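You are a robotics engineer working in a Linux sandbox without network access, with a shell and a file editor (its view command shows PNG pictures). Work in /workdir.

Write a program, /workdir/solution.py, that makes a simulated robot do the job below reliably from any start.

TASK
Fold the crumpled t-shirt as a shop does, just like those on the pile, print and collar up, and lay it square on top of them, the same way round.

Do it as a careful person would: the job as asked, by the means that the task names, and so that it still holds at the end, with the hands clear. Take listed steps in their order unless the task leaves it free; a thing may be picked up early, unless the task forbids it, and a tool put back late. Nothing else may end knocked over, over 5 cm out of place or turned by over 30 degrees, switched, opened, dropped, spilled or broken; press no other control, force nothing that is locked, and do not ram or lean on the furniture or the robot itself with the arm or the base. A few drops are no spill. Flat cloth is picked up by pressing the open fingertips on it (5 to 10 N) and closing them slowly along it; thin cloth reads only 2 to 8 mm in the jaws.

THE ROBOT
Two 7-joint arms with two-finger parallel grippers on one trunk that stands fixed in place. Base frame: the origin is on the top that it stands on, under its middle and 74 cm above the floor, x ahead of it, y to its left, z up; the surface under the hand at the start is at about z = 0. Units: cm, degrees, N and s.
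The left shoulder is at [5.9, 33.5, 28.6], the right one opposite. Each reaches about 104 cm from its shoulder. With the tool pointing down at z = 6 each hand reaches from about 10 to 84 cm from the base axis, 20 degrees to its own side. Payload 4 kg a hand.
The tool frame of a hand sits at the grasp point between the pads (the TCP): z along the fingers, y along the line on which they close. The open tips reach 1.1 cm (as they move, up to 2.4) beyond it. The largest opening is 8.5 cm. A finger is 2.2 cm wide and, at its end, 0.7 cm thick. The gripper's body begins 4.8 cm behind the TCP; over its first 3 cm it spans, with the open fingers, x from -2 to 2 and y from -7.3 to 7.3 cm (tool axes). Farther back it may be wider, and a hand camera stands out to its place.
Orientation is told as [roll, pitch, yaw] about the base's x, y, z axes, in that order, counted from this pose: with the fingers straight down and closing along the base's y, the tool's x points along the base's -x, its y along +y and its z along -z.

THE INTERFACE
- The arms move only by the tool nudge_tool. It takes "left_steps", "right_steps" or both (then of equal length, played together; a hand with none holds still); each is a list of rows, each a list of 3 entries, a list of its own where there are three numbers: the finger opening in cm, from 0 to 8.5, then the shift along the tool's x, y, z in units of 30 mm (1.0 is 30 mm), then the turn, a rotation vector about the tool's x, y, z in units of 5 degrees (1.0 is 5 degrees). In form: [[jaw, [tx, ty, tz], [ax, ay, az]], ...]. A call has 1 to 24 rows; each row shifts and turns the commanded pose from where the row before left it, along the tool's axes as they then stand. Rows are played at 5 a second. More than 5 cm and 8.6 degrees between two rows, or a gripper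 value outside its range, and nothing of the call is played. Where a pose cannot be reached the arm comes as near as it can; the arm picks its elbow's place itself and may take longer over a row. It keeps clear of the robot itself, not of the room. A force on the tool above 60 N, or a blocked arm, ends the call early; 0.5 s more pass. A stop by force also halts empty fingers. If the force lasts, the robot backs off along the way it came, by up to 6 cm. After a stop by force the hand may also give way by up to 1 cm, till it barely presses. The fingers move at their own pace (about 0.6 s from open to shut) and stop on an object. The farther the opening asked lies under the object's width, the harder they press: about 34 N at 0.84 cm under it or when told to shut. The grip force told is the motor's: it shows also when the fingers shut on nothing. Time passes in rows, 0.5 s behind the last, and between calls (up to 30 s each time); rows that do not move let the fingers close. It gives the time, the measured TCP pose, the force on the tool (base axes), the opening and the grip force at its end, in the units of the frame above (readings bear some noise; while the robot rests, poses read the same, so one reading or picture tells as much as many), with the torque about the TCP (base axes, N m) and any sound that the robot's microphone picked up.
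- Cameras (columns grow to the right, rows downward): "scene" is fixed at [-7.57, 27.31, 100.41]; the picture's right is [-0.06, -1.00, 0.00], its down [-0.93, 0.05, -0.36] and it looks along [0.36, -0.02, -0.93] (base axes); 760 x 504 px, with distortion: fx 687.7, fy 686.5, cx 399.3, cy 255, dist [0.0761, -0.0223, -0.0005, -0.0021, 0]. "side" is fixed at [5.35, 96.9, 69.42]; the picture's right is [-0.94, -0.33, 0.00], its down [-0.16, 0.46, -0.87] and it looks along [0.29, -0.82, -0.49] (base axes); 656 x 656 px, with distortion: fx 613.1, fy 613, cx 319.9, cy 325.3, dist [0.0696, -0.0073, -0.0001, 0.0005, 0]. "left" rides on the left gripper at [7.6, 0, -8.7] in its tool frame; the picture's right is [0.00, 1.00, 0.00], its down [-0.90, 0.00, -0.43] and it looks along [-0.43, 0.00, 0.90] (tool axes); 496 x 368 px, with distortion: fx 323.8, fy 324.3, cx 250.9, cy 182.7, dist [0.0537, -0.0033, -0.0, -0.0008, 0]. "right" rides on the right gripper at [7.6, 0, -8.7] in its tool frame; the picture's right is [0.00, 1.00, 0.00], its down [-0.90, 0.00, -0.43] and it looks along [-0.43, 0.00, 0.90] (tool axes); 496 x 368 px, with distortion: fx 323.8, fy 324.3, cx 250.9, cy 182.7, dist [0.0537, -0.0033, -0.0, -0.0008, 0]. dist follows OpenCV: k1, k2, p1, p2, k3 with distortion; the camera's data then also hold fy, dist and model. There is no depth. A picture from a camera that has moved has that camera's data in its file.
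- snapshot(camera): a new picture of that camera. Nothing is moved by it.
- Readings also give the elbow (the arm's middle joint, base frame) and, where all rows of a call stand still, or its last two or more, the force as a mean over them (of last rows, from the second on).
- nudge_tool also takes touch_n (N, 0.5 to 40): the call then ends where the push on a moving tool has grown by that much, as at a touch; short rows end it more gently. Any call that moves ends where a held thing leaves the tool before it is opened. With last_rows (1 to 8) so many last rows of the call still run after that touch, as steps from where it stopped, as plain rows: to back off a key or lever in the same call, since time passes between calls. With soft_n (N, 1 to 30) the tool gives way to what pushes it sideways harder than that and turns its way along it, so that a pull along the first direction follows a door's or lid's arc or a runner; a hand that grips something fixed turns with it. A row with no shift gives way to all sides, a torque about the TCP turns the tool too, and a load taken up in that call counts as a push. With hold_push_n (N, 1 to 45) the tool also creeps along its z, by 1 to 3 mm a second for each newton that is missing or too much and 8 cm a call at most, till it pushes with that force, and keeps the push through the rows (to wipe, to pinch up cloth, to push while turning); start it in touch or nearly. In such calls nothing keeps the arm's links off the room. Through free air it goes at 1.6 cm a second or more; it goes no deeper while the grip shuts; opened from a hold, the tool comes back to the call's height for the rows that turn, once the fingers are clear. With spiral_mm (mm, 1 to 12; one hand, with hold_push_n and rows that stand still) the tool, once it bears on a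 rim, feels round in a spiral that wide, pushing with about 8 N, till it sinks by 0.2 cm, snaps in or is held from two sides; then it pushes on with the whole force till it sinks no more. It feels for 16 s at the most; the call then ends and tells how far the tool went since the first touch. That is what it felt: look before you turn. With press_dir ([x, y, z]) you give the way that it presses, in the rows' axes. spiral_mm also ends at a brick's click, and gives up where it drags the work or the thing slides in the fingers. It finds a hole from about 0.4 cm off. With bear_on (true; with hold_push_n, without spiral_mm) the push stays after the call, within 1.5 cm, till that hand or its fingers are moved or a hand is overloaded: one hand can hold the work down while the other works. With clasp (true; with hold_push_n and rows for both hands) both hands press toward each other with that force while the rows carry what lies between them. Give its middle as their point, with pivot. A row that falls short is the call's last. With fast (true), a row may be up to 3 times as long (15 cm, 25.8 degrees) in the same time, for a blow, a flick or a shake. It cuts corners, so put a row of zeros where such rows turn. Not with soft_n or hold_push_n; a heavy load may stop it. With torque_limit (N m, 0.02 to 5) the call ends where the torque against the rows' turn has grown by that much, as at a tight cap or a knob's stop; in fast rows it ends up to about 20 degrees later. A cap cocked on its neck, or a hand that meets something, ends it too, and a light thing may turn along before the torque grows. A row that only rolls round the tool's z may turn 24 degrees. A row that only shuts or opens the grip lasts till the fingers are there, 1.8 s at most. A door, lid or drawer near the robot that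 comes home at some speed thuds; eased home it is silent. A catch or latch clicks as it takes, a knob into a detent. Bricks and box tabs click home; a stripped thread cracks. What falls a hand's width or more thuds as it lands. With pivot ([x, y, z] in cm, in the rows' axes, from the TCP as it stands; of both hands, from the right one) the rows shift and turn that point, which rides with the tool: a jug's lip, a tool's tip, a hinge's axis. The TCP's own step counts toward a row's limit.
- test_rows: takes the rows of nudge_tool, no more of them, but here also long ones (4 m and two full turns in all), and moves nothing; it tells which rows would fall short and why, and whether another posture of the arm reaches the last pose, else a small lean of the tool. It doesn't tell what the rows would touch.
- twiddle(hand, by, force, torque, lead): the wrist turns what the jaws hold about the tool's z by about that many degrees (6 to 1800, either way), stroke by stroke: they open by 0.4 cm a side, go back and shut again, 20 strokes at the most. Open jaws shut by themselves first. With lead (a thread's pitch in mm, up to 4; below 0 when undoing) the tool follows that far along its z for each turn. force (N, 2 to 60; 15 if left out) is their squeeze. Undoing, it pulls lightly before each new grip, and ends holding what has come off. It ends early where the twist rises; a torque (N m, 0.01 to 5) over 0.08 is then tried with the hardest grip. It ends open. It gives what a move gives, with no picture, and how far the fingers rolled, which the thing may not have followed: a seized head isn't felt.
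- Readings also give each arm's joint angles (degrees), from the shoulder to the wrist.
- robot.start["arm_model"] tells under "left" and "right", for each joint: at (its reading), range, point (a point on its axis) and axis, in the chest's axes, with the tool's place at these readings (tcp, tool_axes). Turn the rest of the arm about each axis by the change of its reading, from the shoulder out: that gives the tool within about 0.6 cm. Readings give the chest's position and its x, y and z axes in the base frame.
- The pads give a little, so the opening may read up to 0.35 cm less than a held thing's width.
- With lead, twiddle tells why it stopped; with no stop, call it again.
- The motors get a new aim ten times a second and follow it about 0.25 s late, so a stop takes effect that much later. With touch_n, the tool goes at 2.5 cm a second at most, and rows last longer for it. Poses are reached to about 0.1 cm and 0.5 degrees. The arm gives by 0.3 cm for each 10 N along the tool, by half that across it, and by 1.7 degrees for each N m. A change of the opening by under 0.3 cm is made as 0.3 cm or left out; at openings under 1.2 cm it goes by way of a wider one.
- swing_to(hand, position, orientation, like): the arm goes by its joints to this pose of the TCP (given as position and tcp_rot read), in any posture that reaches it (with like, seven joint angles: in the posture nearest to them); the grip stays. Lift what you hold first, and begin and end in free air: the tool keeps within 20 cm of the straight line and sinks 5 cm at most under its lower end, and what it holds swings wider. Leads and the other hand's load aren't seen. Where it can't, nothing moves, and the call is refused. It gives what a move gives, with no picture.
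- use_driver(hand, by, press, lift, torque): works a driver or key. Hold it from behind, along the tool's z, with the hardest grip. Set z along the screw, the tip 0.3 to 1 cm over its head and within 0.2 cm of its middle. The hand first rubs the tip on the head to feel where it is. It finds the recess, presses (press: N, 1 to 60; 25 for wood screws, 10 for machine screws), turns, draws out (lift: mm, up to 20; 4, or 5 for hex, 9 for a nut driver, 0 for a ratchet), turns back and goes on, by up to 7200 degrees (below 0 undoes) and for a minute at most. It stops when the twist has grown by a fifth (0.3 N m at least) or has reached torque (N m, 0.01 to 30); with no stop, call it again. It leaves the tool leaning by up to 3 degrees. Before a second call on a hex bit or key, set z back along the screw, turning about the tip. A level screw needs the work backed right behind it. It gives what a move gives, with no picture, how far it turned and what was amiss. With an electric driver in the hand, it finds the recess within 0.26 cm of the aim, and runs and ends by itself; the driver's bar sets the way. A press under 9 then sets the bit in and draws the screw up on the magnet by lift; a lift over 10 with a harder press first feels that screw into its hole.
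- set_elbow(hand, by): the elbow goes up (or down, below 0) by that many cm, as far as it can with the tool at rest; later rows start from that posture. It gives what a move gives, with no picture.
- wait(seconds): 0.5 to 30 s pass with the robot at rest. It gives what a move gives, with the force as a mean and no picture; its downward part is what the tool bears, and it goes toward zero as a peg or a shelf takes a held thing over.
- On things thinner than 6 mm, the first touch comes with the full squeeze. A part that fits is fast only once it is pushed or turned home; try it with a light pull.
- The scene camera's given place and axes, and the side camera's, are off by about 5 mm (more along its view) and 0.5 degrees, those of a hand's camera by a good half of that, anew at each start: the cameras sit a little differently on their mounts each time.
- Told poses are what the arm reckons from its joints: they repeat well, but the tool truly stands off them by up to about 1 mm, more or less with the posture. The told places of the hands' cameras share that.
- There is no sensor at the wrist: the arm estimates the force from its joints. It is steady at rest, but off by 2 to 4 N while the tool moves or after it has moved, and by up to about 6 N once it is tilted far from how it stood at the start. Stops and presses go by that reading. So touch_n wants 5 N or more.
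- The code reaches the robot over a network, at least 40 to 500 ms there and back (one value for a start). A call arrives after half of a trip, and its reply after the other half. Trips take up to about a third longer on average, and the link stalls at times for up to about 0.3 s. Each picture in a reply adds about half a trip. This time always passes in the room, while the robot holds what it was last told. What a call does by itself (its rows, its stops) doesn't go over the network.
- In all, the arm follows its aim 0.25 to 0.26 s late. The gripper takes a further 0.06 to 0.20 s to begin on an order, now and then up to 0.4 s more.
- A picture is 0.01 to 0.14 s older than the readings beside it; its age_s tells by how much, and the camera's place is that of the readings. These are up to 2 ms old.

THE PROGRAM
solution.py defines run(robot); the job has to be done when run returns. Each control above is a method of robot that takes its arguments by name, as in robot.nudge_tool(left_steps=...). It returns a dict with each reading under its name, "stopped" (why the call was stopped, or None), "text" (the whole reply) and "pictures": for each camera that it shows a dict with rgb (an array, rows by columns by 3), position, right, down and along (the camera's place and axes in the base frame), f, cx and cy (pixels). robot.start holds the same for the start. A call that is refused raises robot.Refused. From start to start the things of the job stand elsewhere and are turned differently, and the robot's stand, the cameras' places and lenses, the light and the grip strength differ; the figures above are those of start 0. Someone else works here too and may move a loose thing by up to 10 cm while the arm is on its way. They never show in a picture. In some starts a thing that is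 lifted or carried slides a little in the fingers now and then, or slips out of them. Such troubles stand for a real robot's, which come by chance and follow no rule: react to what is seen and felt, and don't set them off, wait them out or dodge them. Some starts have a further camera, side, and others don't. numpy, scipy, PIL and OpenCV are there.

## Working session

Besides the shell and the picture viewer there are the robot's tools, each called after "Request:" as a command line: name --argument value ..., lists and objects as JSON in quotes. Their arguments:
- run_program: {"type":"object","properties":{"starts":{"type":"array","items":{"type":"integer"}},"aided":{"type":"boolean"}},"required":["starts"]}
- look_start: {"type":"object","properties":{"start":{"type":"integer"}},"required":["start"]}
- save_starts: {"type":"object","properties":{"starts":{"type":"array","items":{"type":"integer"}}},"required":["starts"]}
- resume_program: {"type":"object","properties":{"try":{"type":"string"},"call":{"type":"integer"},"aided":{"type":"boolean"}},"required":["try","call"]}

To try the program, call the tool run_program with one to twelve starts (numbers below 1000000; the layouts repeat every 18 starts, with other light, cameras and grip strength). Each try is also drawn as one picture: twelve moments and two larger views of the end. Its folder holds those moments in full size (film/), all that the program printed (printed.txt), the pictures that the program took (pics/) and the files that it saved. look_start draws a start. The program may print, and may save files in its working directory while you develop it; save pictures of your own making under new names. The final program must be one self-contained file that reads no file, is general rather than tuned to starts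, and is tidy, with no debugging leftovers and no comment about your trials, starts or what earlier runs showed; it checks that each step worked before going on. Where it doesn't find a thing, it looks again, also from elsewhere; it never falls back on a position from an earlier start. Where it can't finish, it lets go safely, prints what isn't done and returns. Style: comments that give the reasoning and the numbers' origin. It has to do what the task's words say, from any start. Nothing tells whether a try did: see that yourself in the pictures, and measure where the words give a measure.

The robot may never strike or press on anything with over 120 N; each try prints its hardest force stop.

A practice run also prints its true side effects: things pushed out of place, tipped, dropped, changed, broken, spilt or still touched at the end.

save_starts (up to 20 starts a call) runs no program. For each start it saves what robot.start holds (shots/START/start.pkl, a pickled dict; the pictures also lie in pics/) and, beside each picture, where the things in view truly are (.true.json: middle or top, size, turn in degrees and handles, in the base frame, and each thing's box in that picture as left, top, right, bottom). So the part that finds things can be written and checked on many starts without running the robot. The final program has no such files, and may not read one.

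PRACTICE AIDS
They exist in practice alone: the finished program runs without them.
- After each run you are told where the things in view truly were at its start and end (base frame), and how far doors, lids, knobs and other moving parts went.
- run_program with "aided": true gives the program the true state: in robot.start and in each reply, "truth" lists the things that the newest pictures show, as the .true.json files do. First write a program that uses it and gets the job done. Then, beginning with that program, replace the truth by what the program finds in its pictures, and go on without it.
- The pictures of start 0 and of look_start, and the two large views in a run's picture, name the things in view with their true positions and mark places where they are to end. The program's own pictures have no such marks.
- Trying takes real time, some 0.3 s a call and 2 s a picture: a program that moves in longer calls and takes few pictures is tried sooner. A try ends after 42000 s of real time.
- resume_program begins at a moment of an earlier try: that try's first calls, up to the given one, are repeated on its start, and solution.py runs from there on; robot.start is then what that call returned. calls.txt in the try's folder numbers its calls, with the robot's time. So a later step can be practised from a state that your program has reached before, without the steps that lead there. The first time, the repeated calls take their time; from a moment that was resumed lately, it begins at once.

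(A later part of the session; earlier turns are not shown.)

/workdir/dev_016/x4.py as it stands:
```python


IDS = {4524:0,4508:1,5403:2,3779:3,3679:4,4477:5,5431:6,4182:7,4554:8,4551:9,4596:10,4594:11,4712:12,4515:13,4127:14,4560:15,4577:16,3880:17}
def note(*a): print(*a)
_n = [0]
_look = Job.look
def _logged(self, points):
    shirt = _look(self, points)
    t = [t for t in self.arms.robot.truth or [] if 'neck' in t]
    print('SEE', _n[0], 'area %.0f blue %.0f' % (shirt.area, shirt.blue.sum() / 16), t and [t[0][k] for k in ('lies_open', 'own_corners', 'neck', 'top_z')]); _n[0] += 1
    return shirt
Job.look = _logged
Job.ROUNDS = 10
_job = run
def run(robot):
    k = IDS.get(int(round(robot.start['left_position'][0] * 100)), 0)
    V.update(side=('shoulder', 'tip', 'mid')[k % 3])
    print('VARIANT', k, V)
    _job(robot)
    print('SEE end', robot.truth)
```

```bash
cd /workdir && cat dev/x4.py && cat build.sh && wc -l dev/*.py
```

```text
def note(*a): print(*a)
_n = [0]
_look = Job.look
_PILES = {0: (20, -14), 1: (36, -45), 2: (16, -53), 3: (29, -36), 4: (18, -52), 5: (28, -26), 6: (28, -33), 7: (28, -14), 8: (41, -28), 9: (27, -42), 10: (36, -43), 11: (52, -43), 12: (26, -39), 13: (38, -44), 14: (1, 52), 15: (16, -60), 16: (38, -35), 17: (26, -15)}
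_COLLARS = {}
def _once(owner, name, value):
    old = getattr(owner, name) if owner else globals()[name]
    def put(f): setattr(owner, name, f) if owner else globals().__setitem__(name, f)
    def forced(*a):
        real = old(*a); _once.calls += 1
        if _once.calls >= (2 if owner else 1): put(old)
        print('FORCED instead of', real); return value
    _once.calls = 0; put(forced)
def _logged(self, points):
    shirt = _look(self, points)
    if _n[0] == 0:
        layout = min(_PILES, key=lambda k: np.linalg.norm(self.room.pile.centre - _PILES[k])); print('LAYOUT', layout)
        flag = FLAGS.get(layout)
        if flag == 'one': Job.CLIMBS = (OneHandClimb,)
        if flag == 'refold': _once(Packet, 'fault', 'forced')
        if flag == 'redo': _once(None, 'fault_on_pile', 'forced')
    t = [t for t in self.arms.robot.truth or [] if 'neck' in t]
    print('SEE', _n[0], 'area %.0f blue %.0f' % (shirt.area, shirt.blue.sum() / 16), t and [t[0][k] for k in ('lies_open', 'own_corners', 'neck', 'top_z')]); _n[0] += 1
    return shirt
Job.look = _logged
Job.ROUNDS = 27; Job.REDO = 11
FLAGS = {}
_job = run
def run(robot):
    _job(robot)
    print('SEE end', robot.truth)
#!/bin/bash
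cd /workdir; cat dev/[a-h]_*.py "$@" dev/harness.py > solution.py; python3 -c "import ast;ast.parse(open('solution.py').read())"
   292 dev/a_base.py
   101 dev/b_room.py
   256 dev/c_plan.py
   130 dev/d_arms.py
    64 dev/e_eyes.py
   274 dev/f_find.py
   326 dev/g_cloth.py
   217 dev/g_packet.py
   358 dev/h_job.py
    39 dev/harness.py
    69 dev/lib0.py
    23 dev/r_state.py
    11 dev/x1.py
    36 dev/x2.py
    34 dev/x3.py
    33 dev/x4.py
    17 dev/x5.py
    24 dev/y1.py
    45 dev/y2.py
    25 dev/y3.py
     5 dev/y4.py
    33 dev/y5.py
    22 dev/y6.py
    50 dev/y_lib.py
  2484 total
```

```bash
cd /workdir && cat dev/h_job.py
```

```text
# ---------------------------------------------------------------- choosing the next step

# How far out the side folds are pinched, at the shoulder and at the hem. The first rolls 0.9 cm farther out while the
# second is made, and the second 0.5 cm; the cross fold and the way on to the pile spread both to its half width.
FIRST_AT, SECOND_AT, STRIP_AT = np.array([7.7, 7.9]), np.array([8.1, 8.4]), 8.7
HALF_AT = -23.2  # where the cross fold is pinched: the pile's length below the collar, and the fold's own bend
SHOULDER_Y, HEM_Y = -3.4, -38.4


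def note(*what):  #DBG
    pass  #DBG


def tip_lay(shirt, place):
    """By the one tip near this place; whatever then trails is a corner of the shirt."""
    tip, into = shirt.tip_near(place)
    return Lay([tip + 2.8 * into], [bearing(into)], bearing(-into), 0,
               np.array([(-3, 2), (3, 2), (11, -22), (9, -43), (-9, -43), (-11, -22)]), flips=(False,), play=45, spare=6)


def corner_lay(shirt, places, span, reserve, depth):
    """By the two tips near these places, whichever corners they are."""
    tips, intos = zip(*(shirt.tip_near(p) for p in places))
    points = [tip + 2.8 * into for tip, into in zip(tips, intos)]
    half = (span + reserve) / 2
    shape = np.array([(-half, 1), (half, 1), (17, -8), (15, -depth), (-15, -depth), (-17, -8)])
    return Lay(points, [bearing(into) for into in intos], facing(points, shirt.centre), span, shape,
               reserve=reserve, splay=60, spare=max(depth - 34, 4))


class EdgeLay(Lay):
    """A lay by two points along one edge. `holds` tell for each where it is on the pattern, so that it is known
    how the shirt will lie, where it is on the table, and the bearing along which to close (None: across the edge)."""

    def __init__(self, fit, holds, span, flip=False, outline=PATTERN, **options):
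        grips, points, closings = zip(*holds)
        out, self.grips = facing(points, fit.world(MIDDLE)), np.multiply(grips, (-1 if flip else 1, 1))
        self.middle, self.normal = self.grips.mean(0), facing(self.grips, MIDDLE)
        super().__init__(points, [out if c is None else c for c in closings], out, span,
                         (outline - self.middle) @ turn2(self.normal - 90), flips=(flip,), spare=8,
                         lean=0 if flip else 22, **options)

    def frame(self, end, toward):
        collar = toward + 90 - self.normal
        return Frame(end - turn2(collar - 90) @ self.middle, collar)


def flat_hold(fit, x, y):
    return (x, y), fit.world((x, y)), None


def corner_hold(fit, corner, grip):
    tip, into = fit.shirt.tip_near(fit.world(corner), 5.5)
    return grip, tip + 2.8 * into, bearing(into)


def hem_hold(fit, side):
    return corner_hold(fit, (side * HALF_WIDTH, -LENGTH), (side * 14, -39))


def shoulder_open(fit, side):
    return fit.shown((side * 8, -0.3), (side * 13.5, -2.8), (side * 18, -5.8)) > 0.8


def side_lay(fit, side, flip):
    """By the hem's corner and the sleeve on one side. A flip folds the held edge over, which does least harm here."""
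    if shoulder_open(fit, side):
        upper = flat_hold(fit, side * 17, -7.5)
    else:
        upper = corner_hold(fit, (side * 24, -10), (side * 21.5, -11))
    return EdgeLay(fit, [upper, hem_hold(fit, side)], 30, flip, reserve=8)


ARMS_DOWN = np.clip(PATTERN, (-20, -99), (20, 99))  # the sleeves droop when the shirt hangs by an end


def hem_lay(fit, flip):
    """By both corners of the hem, which lets the neck fall open."""
    return EdgeLay(fit, [hem_hold(fit, s) for s in SIDES], 25, flip, ARMS_DOWN, reserve=7)


def shoulder_lay(fit):
    """By both shoulders, which lets the hem fall open."""
    xs = [s * np.clip(fit.side_at(s, -6) - 2.5, 6.5, 12) for s in SIDES]
    holds = [flat_hold(fit, x, fit.end_at(1, x) - 2.6) for x in xs]
    return EdgeLay(fit, holds, xs[1] - xs[0] + 0.4, outline=ARMS_DOWN, play=15)


def fold_line(fit, xs):
    """Where a side fold is pinched: just inside the shoulder seam and the hem."""
    return np.array([(xs[0], fit.end_at(1, xs[0]) - 2.8), (xs[1], fit.end_at(-1, xs[1]) + 2.8)])


def usual_fold_line(side):
    return np.c_[side * SECOND_AT, (SHOULDER_Y, HEM_Y)]


def folding_lay(fit, xs):
    """By a fold line: its flap hangs behind the body and ends up under it, and the other side falls open."""
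    grips = fold_line(fit, xs)
    return EdgeLay(fit, [flat_hold(fit, *g) for g in grips], np.linalg.norm(grips[0] - grips[1]) + 0.4, play=15)


def first_fold(fit, side):
    """(how far that side's edge is from its place, the lay). The cloth lies in waves and sheared by up to 3 cm,
    so the pinches are measured from what is next to them: the neck, and the side's edge at the hem."""
    short = np.clip(HALF_WIDTH - np.median(fit.edge(side)[-3:]), -1, 3)
    return abs(short), folding_lay(fit, side * (FIRST_AT - (0, 0.8 * short)) + (fit.neck_at(0), 0))


def cross_line(middle=0.):
    return np.array([(middle + s * 6.4, HALF_AT) for s in SIDES])


def plan_opening(arms, lay):
    """Placed so that the first fold is in reach."""
    def merit(ends, toward):
        frame = lay.frame(ends, toward)
        return sum(0.5 * arms.room.ease.pair(*map(frame.world, usual_fold_line(s))) for s in SIDES)

    return lay.plan(arms, merit)


def plan_folding(arms, lay):
    """Placed so that the other two folds are possible."""
    room = arms.room
    later = [(usual_fold_line(-np.sign(lay.middle[0])), SIDE_TUCK), (cross_line(), HEM_TUCK)]

    def merit(ends, toward):
        return sum(room.ease.pair(*map(lay.frame(ends, toward).world, grips)) for grips, _ in later)

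    def check(end, toward):
        tucks = [Tuck(lay.frame(end, toward), *fold) for fold in later]
        if not all(tuck.plan(room) for tuck in tucks):
            return np.inf
        return sum(tuck.carry.strain / 3 + 2 * max(0.8 - tuck.carry.slack, 0) for tuck in tucks)

    return lay.plan(arms, merit, check)


def plan_bunch(arms, lay):
    """Placed so that two hands can reach both ends of what trails."""
    return lay.plan(arms, lambda ends, toward: 2 * arms.room.ease.pair(ends, ends - 38 * heading(toward)))


class Job:
    """Looks at the shirt, takes the step that its state calls for, and looks again.
    Each step returns the points at which the shirt is to be looked for next."""
    ROUNDS = 60  # from a heap to the pile takes about 10 without mishap
    REDO = 13  # the rounds that must be left to undo a bad fold and make it again
    PATIENCE = 8  # so many lays that lead to no fold tell of a tangle; it is then begun anew from one tip
    MISHAPS = 8
    ATTEMPTS = 3  # at laying it on the pile
    CLIMBS = (Climb, OneHandClimb)
    LAY_WORTH = 8  # how much awkwardness of a plan weighs as much as one more lay

    def __init__(self, arms):
        self.arms, self.room = arms, arms.room
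        self.steps, self.ends, self.used = [None], None, collections.Counter()
        self.rounds_left, self.attempts, self.at_pile = self.ROUNDS, 0, False
        self.undone = 'the shirt is not yet spread out, folded or on the pile'

    def look(self, points):
        arms = self.arms
        try:
            return see_shirt(arms, points)
        except Trouble:
            return see_shirt(arms, take_off(arms) if self.at_pile else
                             patch(survey(arms, [arms.picture('scene')], self.room.pile), 24))

    def run(self):
        arms, room, pictures, mishaps = self.arms, self.room, self.arms.robot.start['pictures'], 0
        cams = [arms.mark(name, pictures[name]) for name in ('scene', 'side', 'left', 'right') if name in pictures]
        expected = patch(survey(arms, cams), 20)
        room.waiting = {h: drawn_in(room, h, arms.joints(h)) for h in HANDS}
        room.ease = Ease(room)
        while self.rounds_left:
            self.rounds_left -= 1
            try:
                expected = self.step(self.look(expected))
            except Trouble as trouble:
                note('TROUBLE', trouble)  #DBG
                mishaps += 1
                self.steps.append('mishap')
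                if mishaps > self.MISHAPS:
                    raise
                put_down = free_hands(arms)
                expected = expected if put_down is None else put_down
            if expected is None:
                return
        raise Trouble('it would not lie well enough')

    def step(self, shirt):
        fit, self.at_pile = Fit(shirt), False
        if shirt.print and shirt.area < 620 and fit.end_at(-1, 0) > -29:
            packet = Packet(shirt)
            note('PACKET', packet.size.round(1), 'jut %.1f fill %.2f' % (packet.jutting, packet.filled), packet.disc.round(1), 'neck %.1f skew %.1f' % (packet.neck, packet.skew), packet.fault(), [round(float(packet.side_at(1, y) + packet.side_at(-1, y)), 1) for y in range(8, -10, -4)], self.room.pile.local(packet.origin).round(1), round(wrap(packet.collar - self.room.pile.collar)))  #DBG
            self.used.clear()
            if not packet.fault() or self.rounds_left < self.REDO:
                return self.deliver(packet)
        elif shirt.print:
            expected = self.fold(fit)
            if expected is not None:
                return expected
        self.undone = 'the shirt is not yet spread out, folded or on the pile'
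        return self.spread(Fit(shirt) if shirt.print else fit)

    def best_of(self, options):
        """Performs the best of the lays (further lays that it leaves to do, kind, lay, planner), if any can be
        planned. A kind that was used lately without getting on counts for less."""
        best = None
        for to_go, kind, lay, planner in sorted(options, key=lambda o: o[0] + self.used[o[1], o[2].flips]):
            handicap = self.LAY_WORTH * (to_go + self.used[kind, lay.flips])
            if handicap + 2 > (best[0] if best else 4.5 * self.LAY_WORTH):
                break
            if planner(self.arms, lay) and (best is None or handicap + lay.cost < best[0]):
                best = handicap + lay.cost, kind, lay
            note('  option', kind, to_go, getattr(lay, 'cost', None))  #DBG
        if best is None:
            return None
        _, kind, lay = best
        note('LAY', kind, 'cost %.1f' % lay.cost, lay.end, round(lay.toward), 'flip', lay.flip, lay.carry.hands, 'strain %.1f slack %.1f' % (lay.carry.strain, lay.carry.slack))  #DBG
        self.used[kind, lay.flips] += 1
        held = lay.perform(self.arms)
        note('held', held)  #DBG
        self.steps.append(kind if held else 'slip')
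        self.ends = lay.ends
        return lay.expected

    def spread(self, fit):
        """One step toward a shirt that lies open and face up."""
        shirt, kind, ends = fit.shirt, self.steps[-1], self.ends
        hull = cv2.convexHull(shirt.outline.astype(np.float32))[:, 0]
        options = self.edge_lays(fit) if shirt.print or (shirt.area > 700 and fit.agreement > 0.3) else []
        if kind == 'tip':
            far = hull[np.linalg.norm(hull - ends[0], axis=1).argmax()]
            options.append((2, 'pair', corner_lay(shirt, [ends[0], far], 40, 2, 31), lambda arms, lay: lay.plan(arms)))
        elif kind in ('pair', 'apex'):
            # What hung lowest between two corners is a third one.
            apex = hull[abs((hull - ends[0]) @ turn2(90) @ unit(ends[1] - ends[0])).argmax()]
            options += [(3, 'apex', corner_lay(shirt, [apex, end], 30, 6, 43), lambda arms, lay: lay.plan(arms)) for end in ends]
        if shirt.area > 700:
            apart = np.linalg.norm(hull[:, None] - hull, axis=-1)
            widest = hull[list(np.unravel_index(apart.argmax(), apart.shape))]
            options.append((3.2, 'pair', corner_lay(shirt, widest, 40, 2, 31), lambda arms, lay: lay.plan(arms)))
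        expected = self.best_of(options) if {None, 'tip', 'tuck'} & set(self.steps[-self.PATIENCE:]) else None
        for place in sorted(hull, key=lambda p: -np.linalg.norm(p - shirt.centre))[::3]:
            if expected is None:
                self.used.clear()
                expected = self.best_of([(0, 'tip', tip_lay(shirt, place), plan_bunch)])
        if expected is None:
            raise Trouble('no corner of the shirt is within reach')
        return expected

    def edge_lays(self, fit):
        """Hanging pulls out the folds that run along the held edge, so it is best held opposite to them."""
        up = fit.face_up()
        sides = [s for s in SIDES if fit.shown((s * HALF_WIDTH, -20), (s * HALF_WIDTH, 3 - LENGTH), within=1.8) > 0.7]
        neck = fit.shown((-9, -0.7), (-5.2, 1), (0, 0), (5.2, 1), (9, -0.7), within=1.8) > 0.85
        hem = fit.shown((-11, -LENGTH), (11, -LENGTH), within=2.2) > 0.8
        note('OPEN agreement %.2f' % fit.agreement, 'up', up, 'sides', sides, 'neck', neck, 'hem', hem)  #DBG
        options = []
        for s in sides:
            to_go, kind = (0.3, 'flank') if shoulder_open(fit, s) else (0.5 if neck and hem else 1, 'side')
            options.append((to_go + 0.3 * (not up), kind, side_lay(fit, s, not up)))
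        if up and len(sides) == 1:  # a sleeve that is caught in the other side comes out only by being pulled
            options.append((1.8, 'sleeve', side_lay(fit, -sides[0], False)))
        if hem:
            options.append((2 if not up else 1.6 if neck else 0.2, 'hem', hem_lay(fit, not up)))
        if neck and up:
            options.append((1.2 if hem else 0.8, 'shoulders', shoulder_lay(fit)))
        return [option + (plan_opening,) for option in options]

    def fold(self, fit):
        """One folding step for a shirt whose print shows; None if it does not lie well enough for any."""
        narrow = [s for s in SIDES if 4 < fit.edge(s).min() and fit.edge(s)[:-2].max() < 12.3]
        if narrow:
            fit.square_up(narrow)
        edges, skew = {s: fit.edge(s) for s in SIDES}, abs(wrap(fit.collar - fit.shirt.print[1]))

        def whole(side):
            return (-2.8 < fit.end_at(1, 0) < 2.5 and -1.6 < fit.end_at(1, 6 * side) < 2.5
                    and all(abs(fit.end_at(-1, x) + LENGTH) < 3.5 for x in (0, 6 * side)))

        due = STRIP_AT if len(narrow) == 2 else FIRST_AT.mean()
        folded = [s for s in narrow if skew < 6.5 and abs(edges[s].mean() - due) < 1.4 and np.ptp(edges[s]) < 2.2 and whole(s)]
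        flat = [s for s in SIDES if edges[s].min() > 12.5 and whole(s)]
        note('FOLD?', 'folded', folded, 'flat', flat, 'skew %.1f neck %.1f' % (skew, fit.neck_at(9)), [np.round([fit.side_at(s, y) for y in range(-5, -39, -3)], 1).tolist() for s in SIDES], np.round([[fit.end_at(e, x) for x in (-8.5, -6, 0, 6, 8.5)] for e in (1, -1)], 1).tolist())  #DBG
        if len(folded) == 2:
            grips = cross_line((edges[1][5:7] - edges[-1][5:7]).mean() / 2)
            self.undone = 'the shirt is folded lengthwise only, and not on the pile'
            if self.tuck(Tuck(fit, grips, HEM_TUCK), 4):
                return patch(fit.world((0, -14)), 16, 2)
        elif folded and flat:
            if self.tuck(Tuck(fit, fold_line(fit, flat[0] * SECOND_AT), SIDE_TUCK), 3.5):
                return patch(fit.world(MIDDLE), 24)
        if self.steps[-2:] == ['fold', 'fold']:  # what hanging by the side has not opened twice, it will not
            return None
        lays = [first_fold(fit, s) for s in flat] or [(0, folding_lay(fit, s * (edges[s][[0, -1]] - 2))) for s in folded]
        return self.best_of([(off / 4, 'fold', lay, plan_folding) for off, lay in lays])

    def tuck(self, tuck, opening):
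        if not (tuck.plan(self.room, tries=6) and self.arms.find_ways(tuck.carry.approach) is not None):
            return False
        note('TUCK', tuck.carry.hands, 'strain %.1f slack %.1f' % (tuck.carry.strain, tuck.carry.slack))  #DBG
        self.steps.append('tuck')
        carry_out(self.arms, tuck.carry, tuck.out, opening)
        return True

    def deliver(self, packet):
        """One step toward the top of the pile; None when the shirt lies there as it should."""
        arms, room, length = self.arms, self.room, packet.size[1]
        self.undone = 'the shirt is folded, but not on the pile'
        if in_berth(room.pile, packet):
            note_pile(room, self.pile_picture(0))
        for kind in self.CLIMBS:
            climb = kind(packet, length)
            if in_berth(room.pile, packet) and climb.plan(room, tries=8) and arms.find_ways(climb.carry.approach) is not None:
                note('CLIMB', climb.carry.hands, 'strain %.1f slack %.1f' % (climb.carry.strain, climb.carry.slack), [t.leans[[0, -1]].round().tolist() for t in climb.carry.tracks])  #DBG
                return self.stack(climb, packet)
            for berth in berths(room, length)[:14]:
                if kind(berth, length).plan(room):
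                    return patch(slide(arms, sliding_course(room, packet, berth)), 16, 2)
        raise Trouble('no hand can reach over the pile')

    def pile_picture(self, above):
        pile = self.room.pile
        return look_at(self.arms, patch(pile.centre, 16, pile.top + above), heights=(38, 44))

    def stack(self, climb, packet):
        arms, carry, pile = self.arms, climb.carry, self.room.pile
        if not pinch(arms, carry, climb.opening):
            let_go(arms, carry.hands)
            return patch(packet.origin, 16, 2)
        self.at_pile = True
        arms.must_play(carry.paths(1), stride=3)
        if holding(arms, carry.hands) != carry.hands:
            return free_hands(arms)
        climb.release(arms)
        self.attempts += 1
        fault = fault_on_pile(pile, self.pile_picture(2)) or packet.fault()
        note('FAULT', fault)  #DBG
        if fault and (self.attempts >= self.ATTEMPTS or self.rounds_left < self.REDO):
            print('Not done: the shirt is on the pile, but %s.' % fault)
        elif fault:
            return take_off(arms)
        return None


def run(robot):
    job = Job(Arms(robot, Room()))
    try:
        job.run()
    except (Trouble, robot.Refused) as trouble:
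        print('Not done: %s (%s).' % (job.undone, trouble))
        free_hands(job.arms)
```

```bash
cd /workdir && cat dev/g_packet.py
```

```text
# ---------------------------------------------------------------- the folded shirt

def neck_by_print(disc_middle, skew):
    """The x of the neck in a frame in which the print lies so; good to about 0.6 cm."""
    return disc_middle[0] + DISC[1] * heading(skew)[1]


class Packet(Frame):
    """The folded shirt, from its middle. Its direction is the mean of what its print, its sides and its fold tell."""
    DISC_AT = -1.0  # where its print lies along its length

    def __init__(self, shirt):
        disc_middle, collar, _ = shirt.print
        for _ in range(3):
            super().__init__(disc_middle, collar)
            self.outline = self.local(shirt.outline)
            ys, xs = np.arange(-6, 10, 1.5), np.arange(-6, 6.1, 1.5)
            left, right = (np.array([self.side_at(s, y) for y in ys]) for s in SIDES)
            fold = np.array([self.end_at(-1, x) for x in xs])
            slants = -np.polyfit(ys, (right - left) / 2, 1)[0], np.polyfit(xs, fold, 1)[0]
            collar += (2 * np.degrees(slants[0]) + np.degrees(slants[1]) + wrap(shirt.print[1] - collar)) / 4
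        top = np.percentile(self.outline[:, 1], 99)
        self.size = np.array([(left + right).mean(), top - fold.mean()])
        super().__init__(self.world(((right - left).mean() / 2, (top + fold.mean()) / 2)), self.collar)
        self.outline, self.disc = self.local(shirt.outline), self.local(disc_middle)
        self.skew = wrap(shirt.print[1] - self.collar)
        self.neck = self.neck_at(neck_by_print(self.disc, self.skew))
        self.jutting = (abs(self.outline) - self.size / 2).max()
        self.filled = shirt.area / self.size.prod()

    def fault(self):
        """What keeps it from being like the pile's shirts, if anything. The task allows 2.5 cm in size and 1.5 cm
        sticking out; on its way up it gains about 0.6 cm in width, and may lose a centimetre of squareness."""
        if (abs(self.size + (0.6, 0) - Pile.size) > (1.5, 1.8)).any():
            return 'it measures %.1f by %.1f cm' % tuple(self.size)
        if self.jutting > 1.5 or self.filled < 0.88 or abs(self.skew) > 7:
            return 'it is not square'
        if max(abs(self.neck), abs(self.disc[0])) > 1.7 or not 10.5 < self.size[1] / 2 - self.disc[1] < 14.5:
            return 'its collar is not in the middle of its edge'
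        return None


FOOTPRINT = np.array([(x, y) for x in np.linspace(-9.5, 9.5, 9) for y in np.linspace(-11, 11, 9) if abs(x) > 9 or abs(y) > 10])


def sliding_course(room, start, goal):
    """Poses (x, y, collar) that lead the folded shirt from one frame to another, round the robot's feet and the
    pile: the cheapest way through a lattice of poses 3 cm and 12 degrees apart, smoothed."""
    cells = Chart(goal.world((1.5, 1.5)), 135, 1 / 3, goal.collar - 90).cells().reshape(-1, 2)
    cells, turn = cells[room.elbow_room(cells)[1] > 2], wrap(goal.collar - start.collar)
    poses = np.array([(*xy, collar) for collar in goal.collar - 12 * np.arange(round(turn / 12) * (turn < 0) - 5,
                                                                               round(turn / 12) * (turn > 0) + 6) for xy in cells])
    outlines = poses[:, None, :2] + FOOTPRINT @ np.swapaxes(about(2, poses[:, 2] - 90)[:, :2, :2], 1, 2)
    blocked, edge = room.elbow_room(outlines)
    awkward = np.minimum(*(room.ease.low(h, poses[:, :2]) for h in HANDS))
    # A corner that rubs along the pile rolls under, while one that overhangs the table by 2 cm comes to no harm.
    toll = 1 + awkward / 3 + (0.5 * np.maximum(2.5 - blocked, 0) ** 2 + np.maximum(3 - room.pile.distance(outlines), 0) ** 2
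                              + 0.03 * np.maximum(1 - edge, 0) ** 2 + 0.5 * np.maximum(-2 - edge, 0) ** 2).sum(1)
    scale = (1, 1, 0.25)  # a turn by 4 degrees moves the corners by 1 cm
    tree, ends = cKDTree(poses * scale), np.array([[*start.origin, goal.collar - turn], [*goal.origin, goal.collar]])
    graph = tree.sparse_distance_matrix(tree, 5.3, output_type='coo_matrix')
    graph.data *= toll[graph.row] + toll[graph.col]
    first, last = tree.query(ends * scale)[1]
    way, before = [first], dijkstra(graph.tocsr(), indices=last, return_predecessors=True)[1]
    while before[way[-1]] >= 0:
        way.append(before[way[-1]])
    course = np.vstack([ends[0], poses[way[1:-1]], ends[1]])
    course[1:-1] = (course[:-2] + course[1:-1] + course[2:]) / 3
    return course


def slide(arms, poses):
    """Presses two open fingertips on the middle of the folded shirt and takes it along these poses, as far as
    one hand can go. Cloth clings to cloth and to the pads better than to the table, so it moves as one piece.
    Returns where it is then."""
    room, options = arms.room, []
    # The fingertips stand near a diagonal: in line with the weave they sink in and drag the top layer alone.
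    offset, pitch = np.array([(quarter + turn, pitch) for quarter in range(0, 360, 90) for turn in (30, 45, 60)
                              for pitch in range(-40, 41, 10)]).T
    yaws = poses[:, 2] + offset[:, None]
    R = leaned(yaws, np.moveaxis(heading(yaws), 0, -1) * pitch[:, None, None])
    tips = np.c_[poses[:, :2], np.zeros(len(poses))]
    for hand in HANDS:
        q, above = (joints_for(hand, tips + z * UP, R) for z in (0.5, APPROACH))
        room_left = np.minimum(slack(room, hand, q), slack(room, hand, above))
        room_left[:, 1:][abs(np.diff(q, axis=1)).max(-1) > 60] = -1
        count = np.cumprod(room_left > 0.4, axis=1).sum(1)
        for i in np.flatnonzero(count >= min(len(poses), 3)):
            cost = len(poses) - count[i] + (pitch[i] / (20 if pitch[i] > 0 else 12)) ** 2 + max(2 - room_left[i, :count[i]].min(), 0) ** 2
            options.append((cost, hand, R[i, :count[i]], q[i, :count[i]], above[i, 0]))
    for _, hand, R, q, first in sorted(options, key=lambda o: o[0])[:40]:
        rest = parking(room, OTHER[hand], arm_balls(hand, q[::2])[:, 5::2].reshape(-1, 4))
        goals = {hand: first, OTHER[hand]: rest}
        if real_slack(room, {hand: np.vstack([first, q]), OTHER[hand]: rest[None]}) > 0 and arms.find_ways(goals) is not None:
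            break
    else:
        raise Trouble('no hand can slide the folded shirt')
    note('SLIDE', hand, len(R), told_angles(R[0]).round(), len(poses), poses[::4].round().tolist())  #DBG
    arms.travel(goals)
    arms.jaw[hand] = 8.5
    path = [(tip + 0.5 * UP - TIP * axes[:, 2], axes) for tip, axes in zip(tips, R)]
    arms.must_play({hand: [(path[0][0] + 3 * UP, R[0]), path[0]]})
    # The force reading is off while the arm moves, so the depth is found at rest and then kept; the layers settle by 2.5 mm.
    arms.work_jaws({hand: [8.5] * 7}, hold_push_n=6)
    pressed = arms.pose(hand)[0] - path[0][0] - 0.25 * UP
    arms.play({hand: [(p + pressed, axes) for p, axes in path[1:]]}, stride=2.5)
    p, axes = arms.pose(hand)
    arms.play({hand: [(p + 3 * UP, axes), (p + (APPROACH + 1) * UP, axes)]})
    return (p + TIP * axes[:, 2])[:2]


class Climb:
    """Drawing the folded shirt on to the pile from the pile's collar side, by both ends of its fold. The loose
    end stays pressed on the table or the pile all the way, and the pile's edge combs the lower half straight.
    The hands go high over that edge: a flatter pull would drag the pile's top shirt along."""
    INSET = 1.6  # with the jaws 4 cm open, one fingertip lands just beyond the fold, so no ridge is left behind it
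    LIFT = [(0, .8), (-.5, 4), (-.5, 8), (1, 12)]  # ahead and up
    OVER = [(10, 9), (4, 11), (-2, 12.5), (-5.5, 9.5)]  # along the pile and above it
    DOWN = [(3.2, 5), (2.5, 2.8), (2.5, 2)]  # short of where the fold is to lie, and above the pile

    opening = 4

    def __init__(self, frame, length):
        self.frame, self.length = frame, length

    def rows(self, pile, x):
        """The way of the fold's point at this x, as edge_ways takes it."""
        frame, out = self.frame, self.frame.collar + 180
        above = [[*pile.aim.world((x, y)), pile.top + z, out + wrap(pile.aim.collar - frame.collar)]
                 for y, z in self.OVER + [(y - self.length / 2, z) for y, z in self.DOWN]]
        rows = np.array(straight(frame.world((x, self.INSET - self.length / 2)), out, self.LIFT) + above)
        rows[3] += (rows[4] - rows[3]) * (0.3, 0.3, 0, 0.3)
        return rows

    def choices(self, pile):
        # Where a hand cannot reach the far end of the fold, it takes hold nearer to the middle.
        for xs in ((-6.6, 6.6), (-4.5, 7), (-7, 4.5)):
            points = self.frame.world([(x, self.INSET - self.length / 2) for x in xs])
            yield edge_ways(points, self.frame.collar + 180, self.rows(pile, np.mean(xs)), play=15)

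    def plan(self, room, tries=4):
        self.carry = next(filter(None, (plan_carry(room, ways, tries=tries) for ways in self.choices(room.pile))), None)
        return self.carry is not None

    def release(self, arms):
        let_go(arms, self.carry.hands, heading(arms.room.pile.collar + 180))


class OneHandClimb(Climb):
    """For a pile that only one hand can reach. The jaws gather the middle of the fold into a pleat, so that little
    is left to droop at either side, and spread it again by opening while they press on the pile."""
    INSET, DOWN, opening = 2.2, [(3, 5), (2.4, 2.8), (2.4, 1.4)], 8

    def choices(self, pile):
        rows = self.rows(pile, 0)
        yield [Way(rows[:, :3], rows[:, 3] - rows[0, 3], self.frame.collar + 90, play=0, give=0, ends_level=True)]

    def release(self, arms):
        arms.work_jaws({self.carry.hands[0]: [0, 0, 0, 1.5, 3, 4.5, 6, 7.5, 8.5]}, hold_push_n=5)
        let_go(arms, self.carry.hands, opening=8.5)


def in_berth(pile, frame):
    x, y = pile.aim.local(frame.origin)
    return abs(x) < 11 and 23 < y < 31 and abs(wrap(frame.collar - pile.aim.collar)) < 22


def berths(room, length):
    """Frames at the pile's collar side from which to climb, the straightest and roomiest first.
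    The jaws need 5.6 cm between their middle and the pile."""
    aim, found = room.pile.aim, []
    for x, turn in itertools.product(range(-9, 10, 3), range(-16, 17, 8)):
        cos, sin = heading(abs(turn))
        frame = Frame(aim.world((x, Pile.size[1] / 2 + 5.7 + 6.6 * sin + (length / 2 - Climb.INSET) * cos)), aim.collar + turn)
        blocked, edge = room.elbow_room(frame.world(FOOTPRINT))
        crowded = (np.maximum(0.5 - blocked, 0) ** 2).sum() / 9 + (np.maximum(-edge, 0) ** 2).sum() / 18
        found.append((crowded + (x / 5) ** 2 + (turn / 10) ** 2, frame))
    return [frame for _, frame in sorted(found, key=lambda f: f[0])]


def fault_on_pile(pile, cam):
    """What is amiss with the shirt that was laid on the pile, as told by its print and by the outline of all
    the cloth there; None if nothing is."""
    prints = read_prints(cam, pile.centre, 20, pile.top + 2)
    if not prints:
        return 'its print does not show'
    middle, collar, _ = prints[0]
    chart = Chart(pile.centre, 22, 4, pile.collar - 90)
    parts = ndimage.label(shrink(chart.warp(cam, pile.top + 2, cloth_pixels(cam['rgb']))[0] > 0.5, 1))[0]
    cloth = grow(parts == 1 + np.bincount(parts.ravel())[1:].argmax(), 1)
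    xy = pile.local(chart.cells()[cloth])
    over, off, turn = abs(xy) - pile.size / 2, pile.local(middle) - (0, Packet.DISC_AT), wrap(collar - pile.collar)
    note('ON PILE', off.round(1), 'turn %.1f' % turn, 'over', (-xy.min(0) - pile.size / 2).round(1), (xy.max(0) - pile.size / 2).round(1))  #DBG
    if over.max() > 2.1 or abs(off).max() > 1.7 or abs(turn) > 6.5:
        return 'it lies %.1f cm off, %.0f degrees askew and %.1f cm over the edge' % (abs(off).max(), abs(turn), over.max())
    if abs(neck_by_print(off, turn)) > 2.2:
        return 'its collar is not in the middle'
    # What shows beyond the pile's own shirts, which stand out by up to 1 cm, must be near the print's side too.
    if (abs(xy[over[:, 0] > 1.3, 0] - off[0]) > pile.size[0] / 2 + 2.5).any():
        return 'its lower half sticks out'
    return None


def take_off(arms):
    """Takes a shirt that lies badly off the pile, and puts it on the table."""
    room, pile = arms.room, arms.room.pile
    for xy in ((0, -8), (0, 0), (0, 7), (6, 0), (-6, 0)):
        tips = [at(pile.world(xy), pile.top + z) for z in (0.8, 5, 14, 24, 32)]
        carry = plan_carry(room, [Way(tips, 0, pile.collar, play=90)])
        if carry and arms.find_ways(carry.approach) is not None:
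            if pinch(arms, carry, 5):
                arms.must_play(carry.paths(1))
                return free_hands(arms)
            let_go(arms, carry.hands)
    return patch(pile.centre, 26)
```

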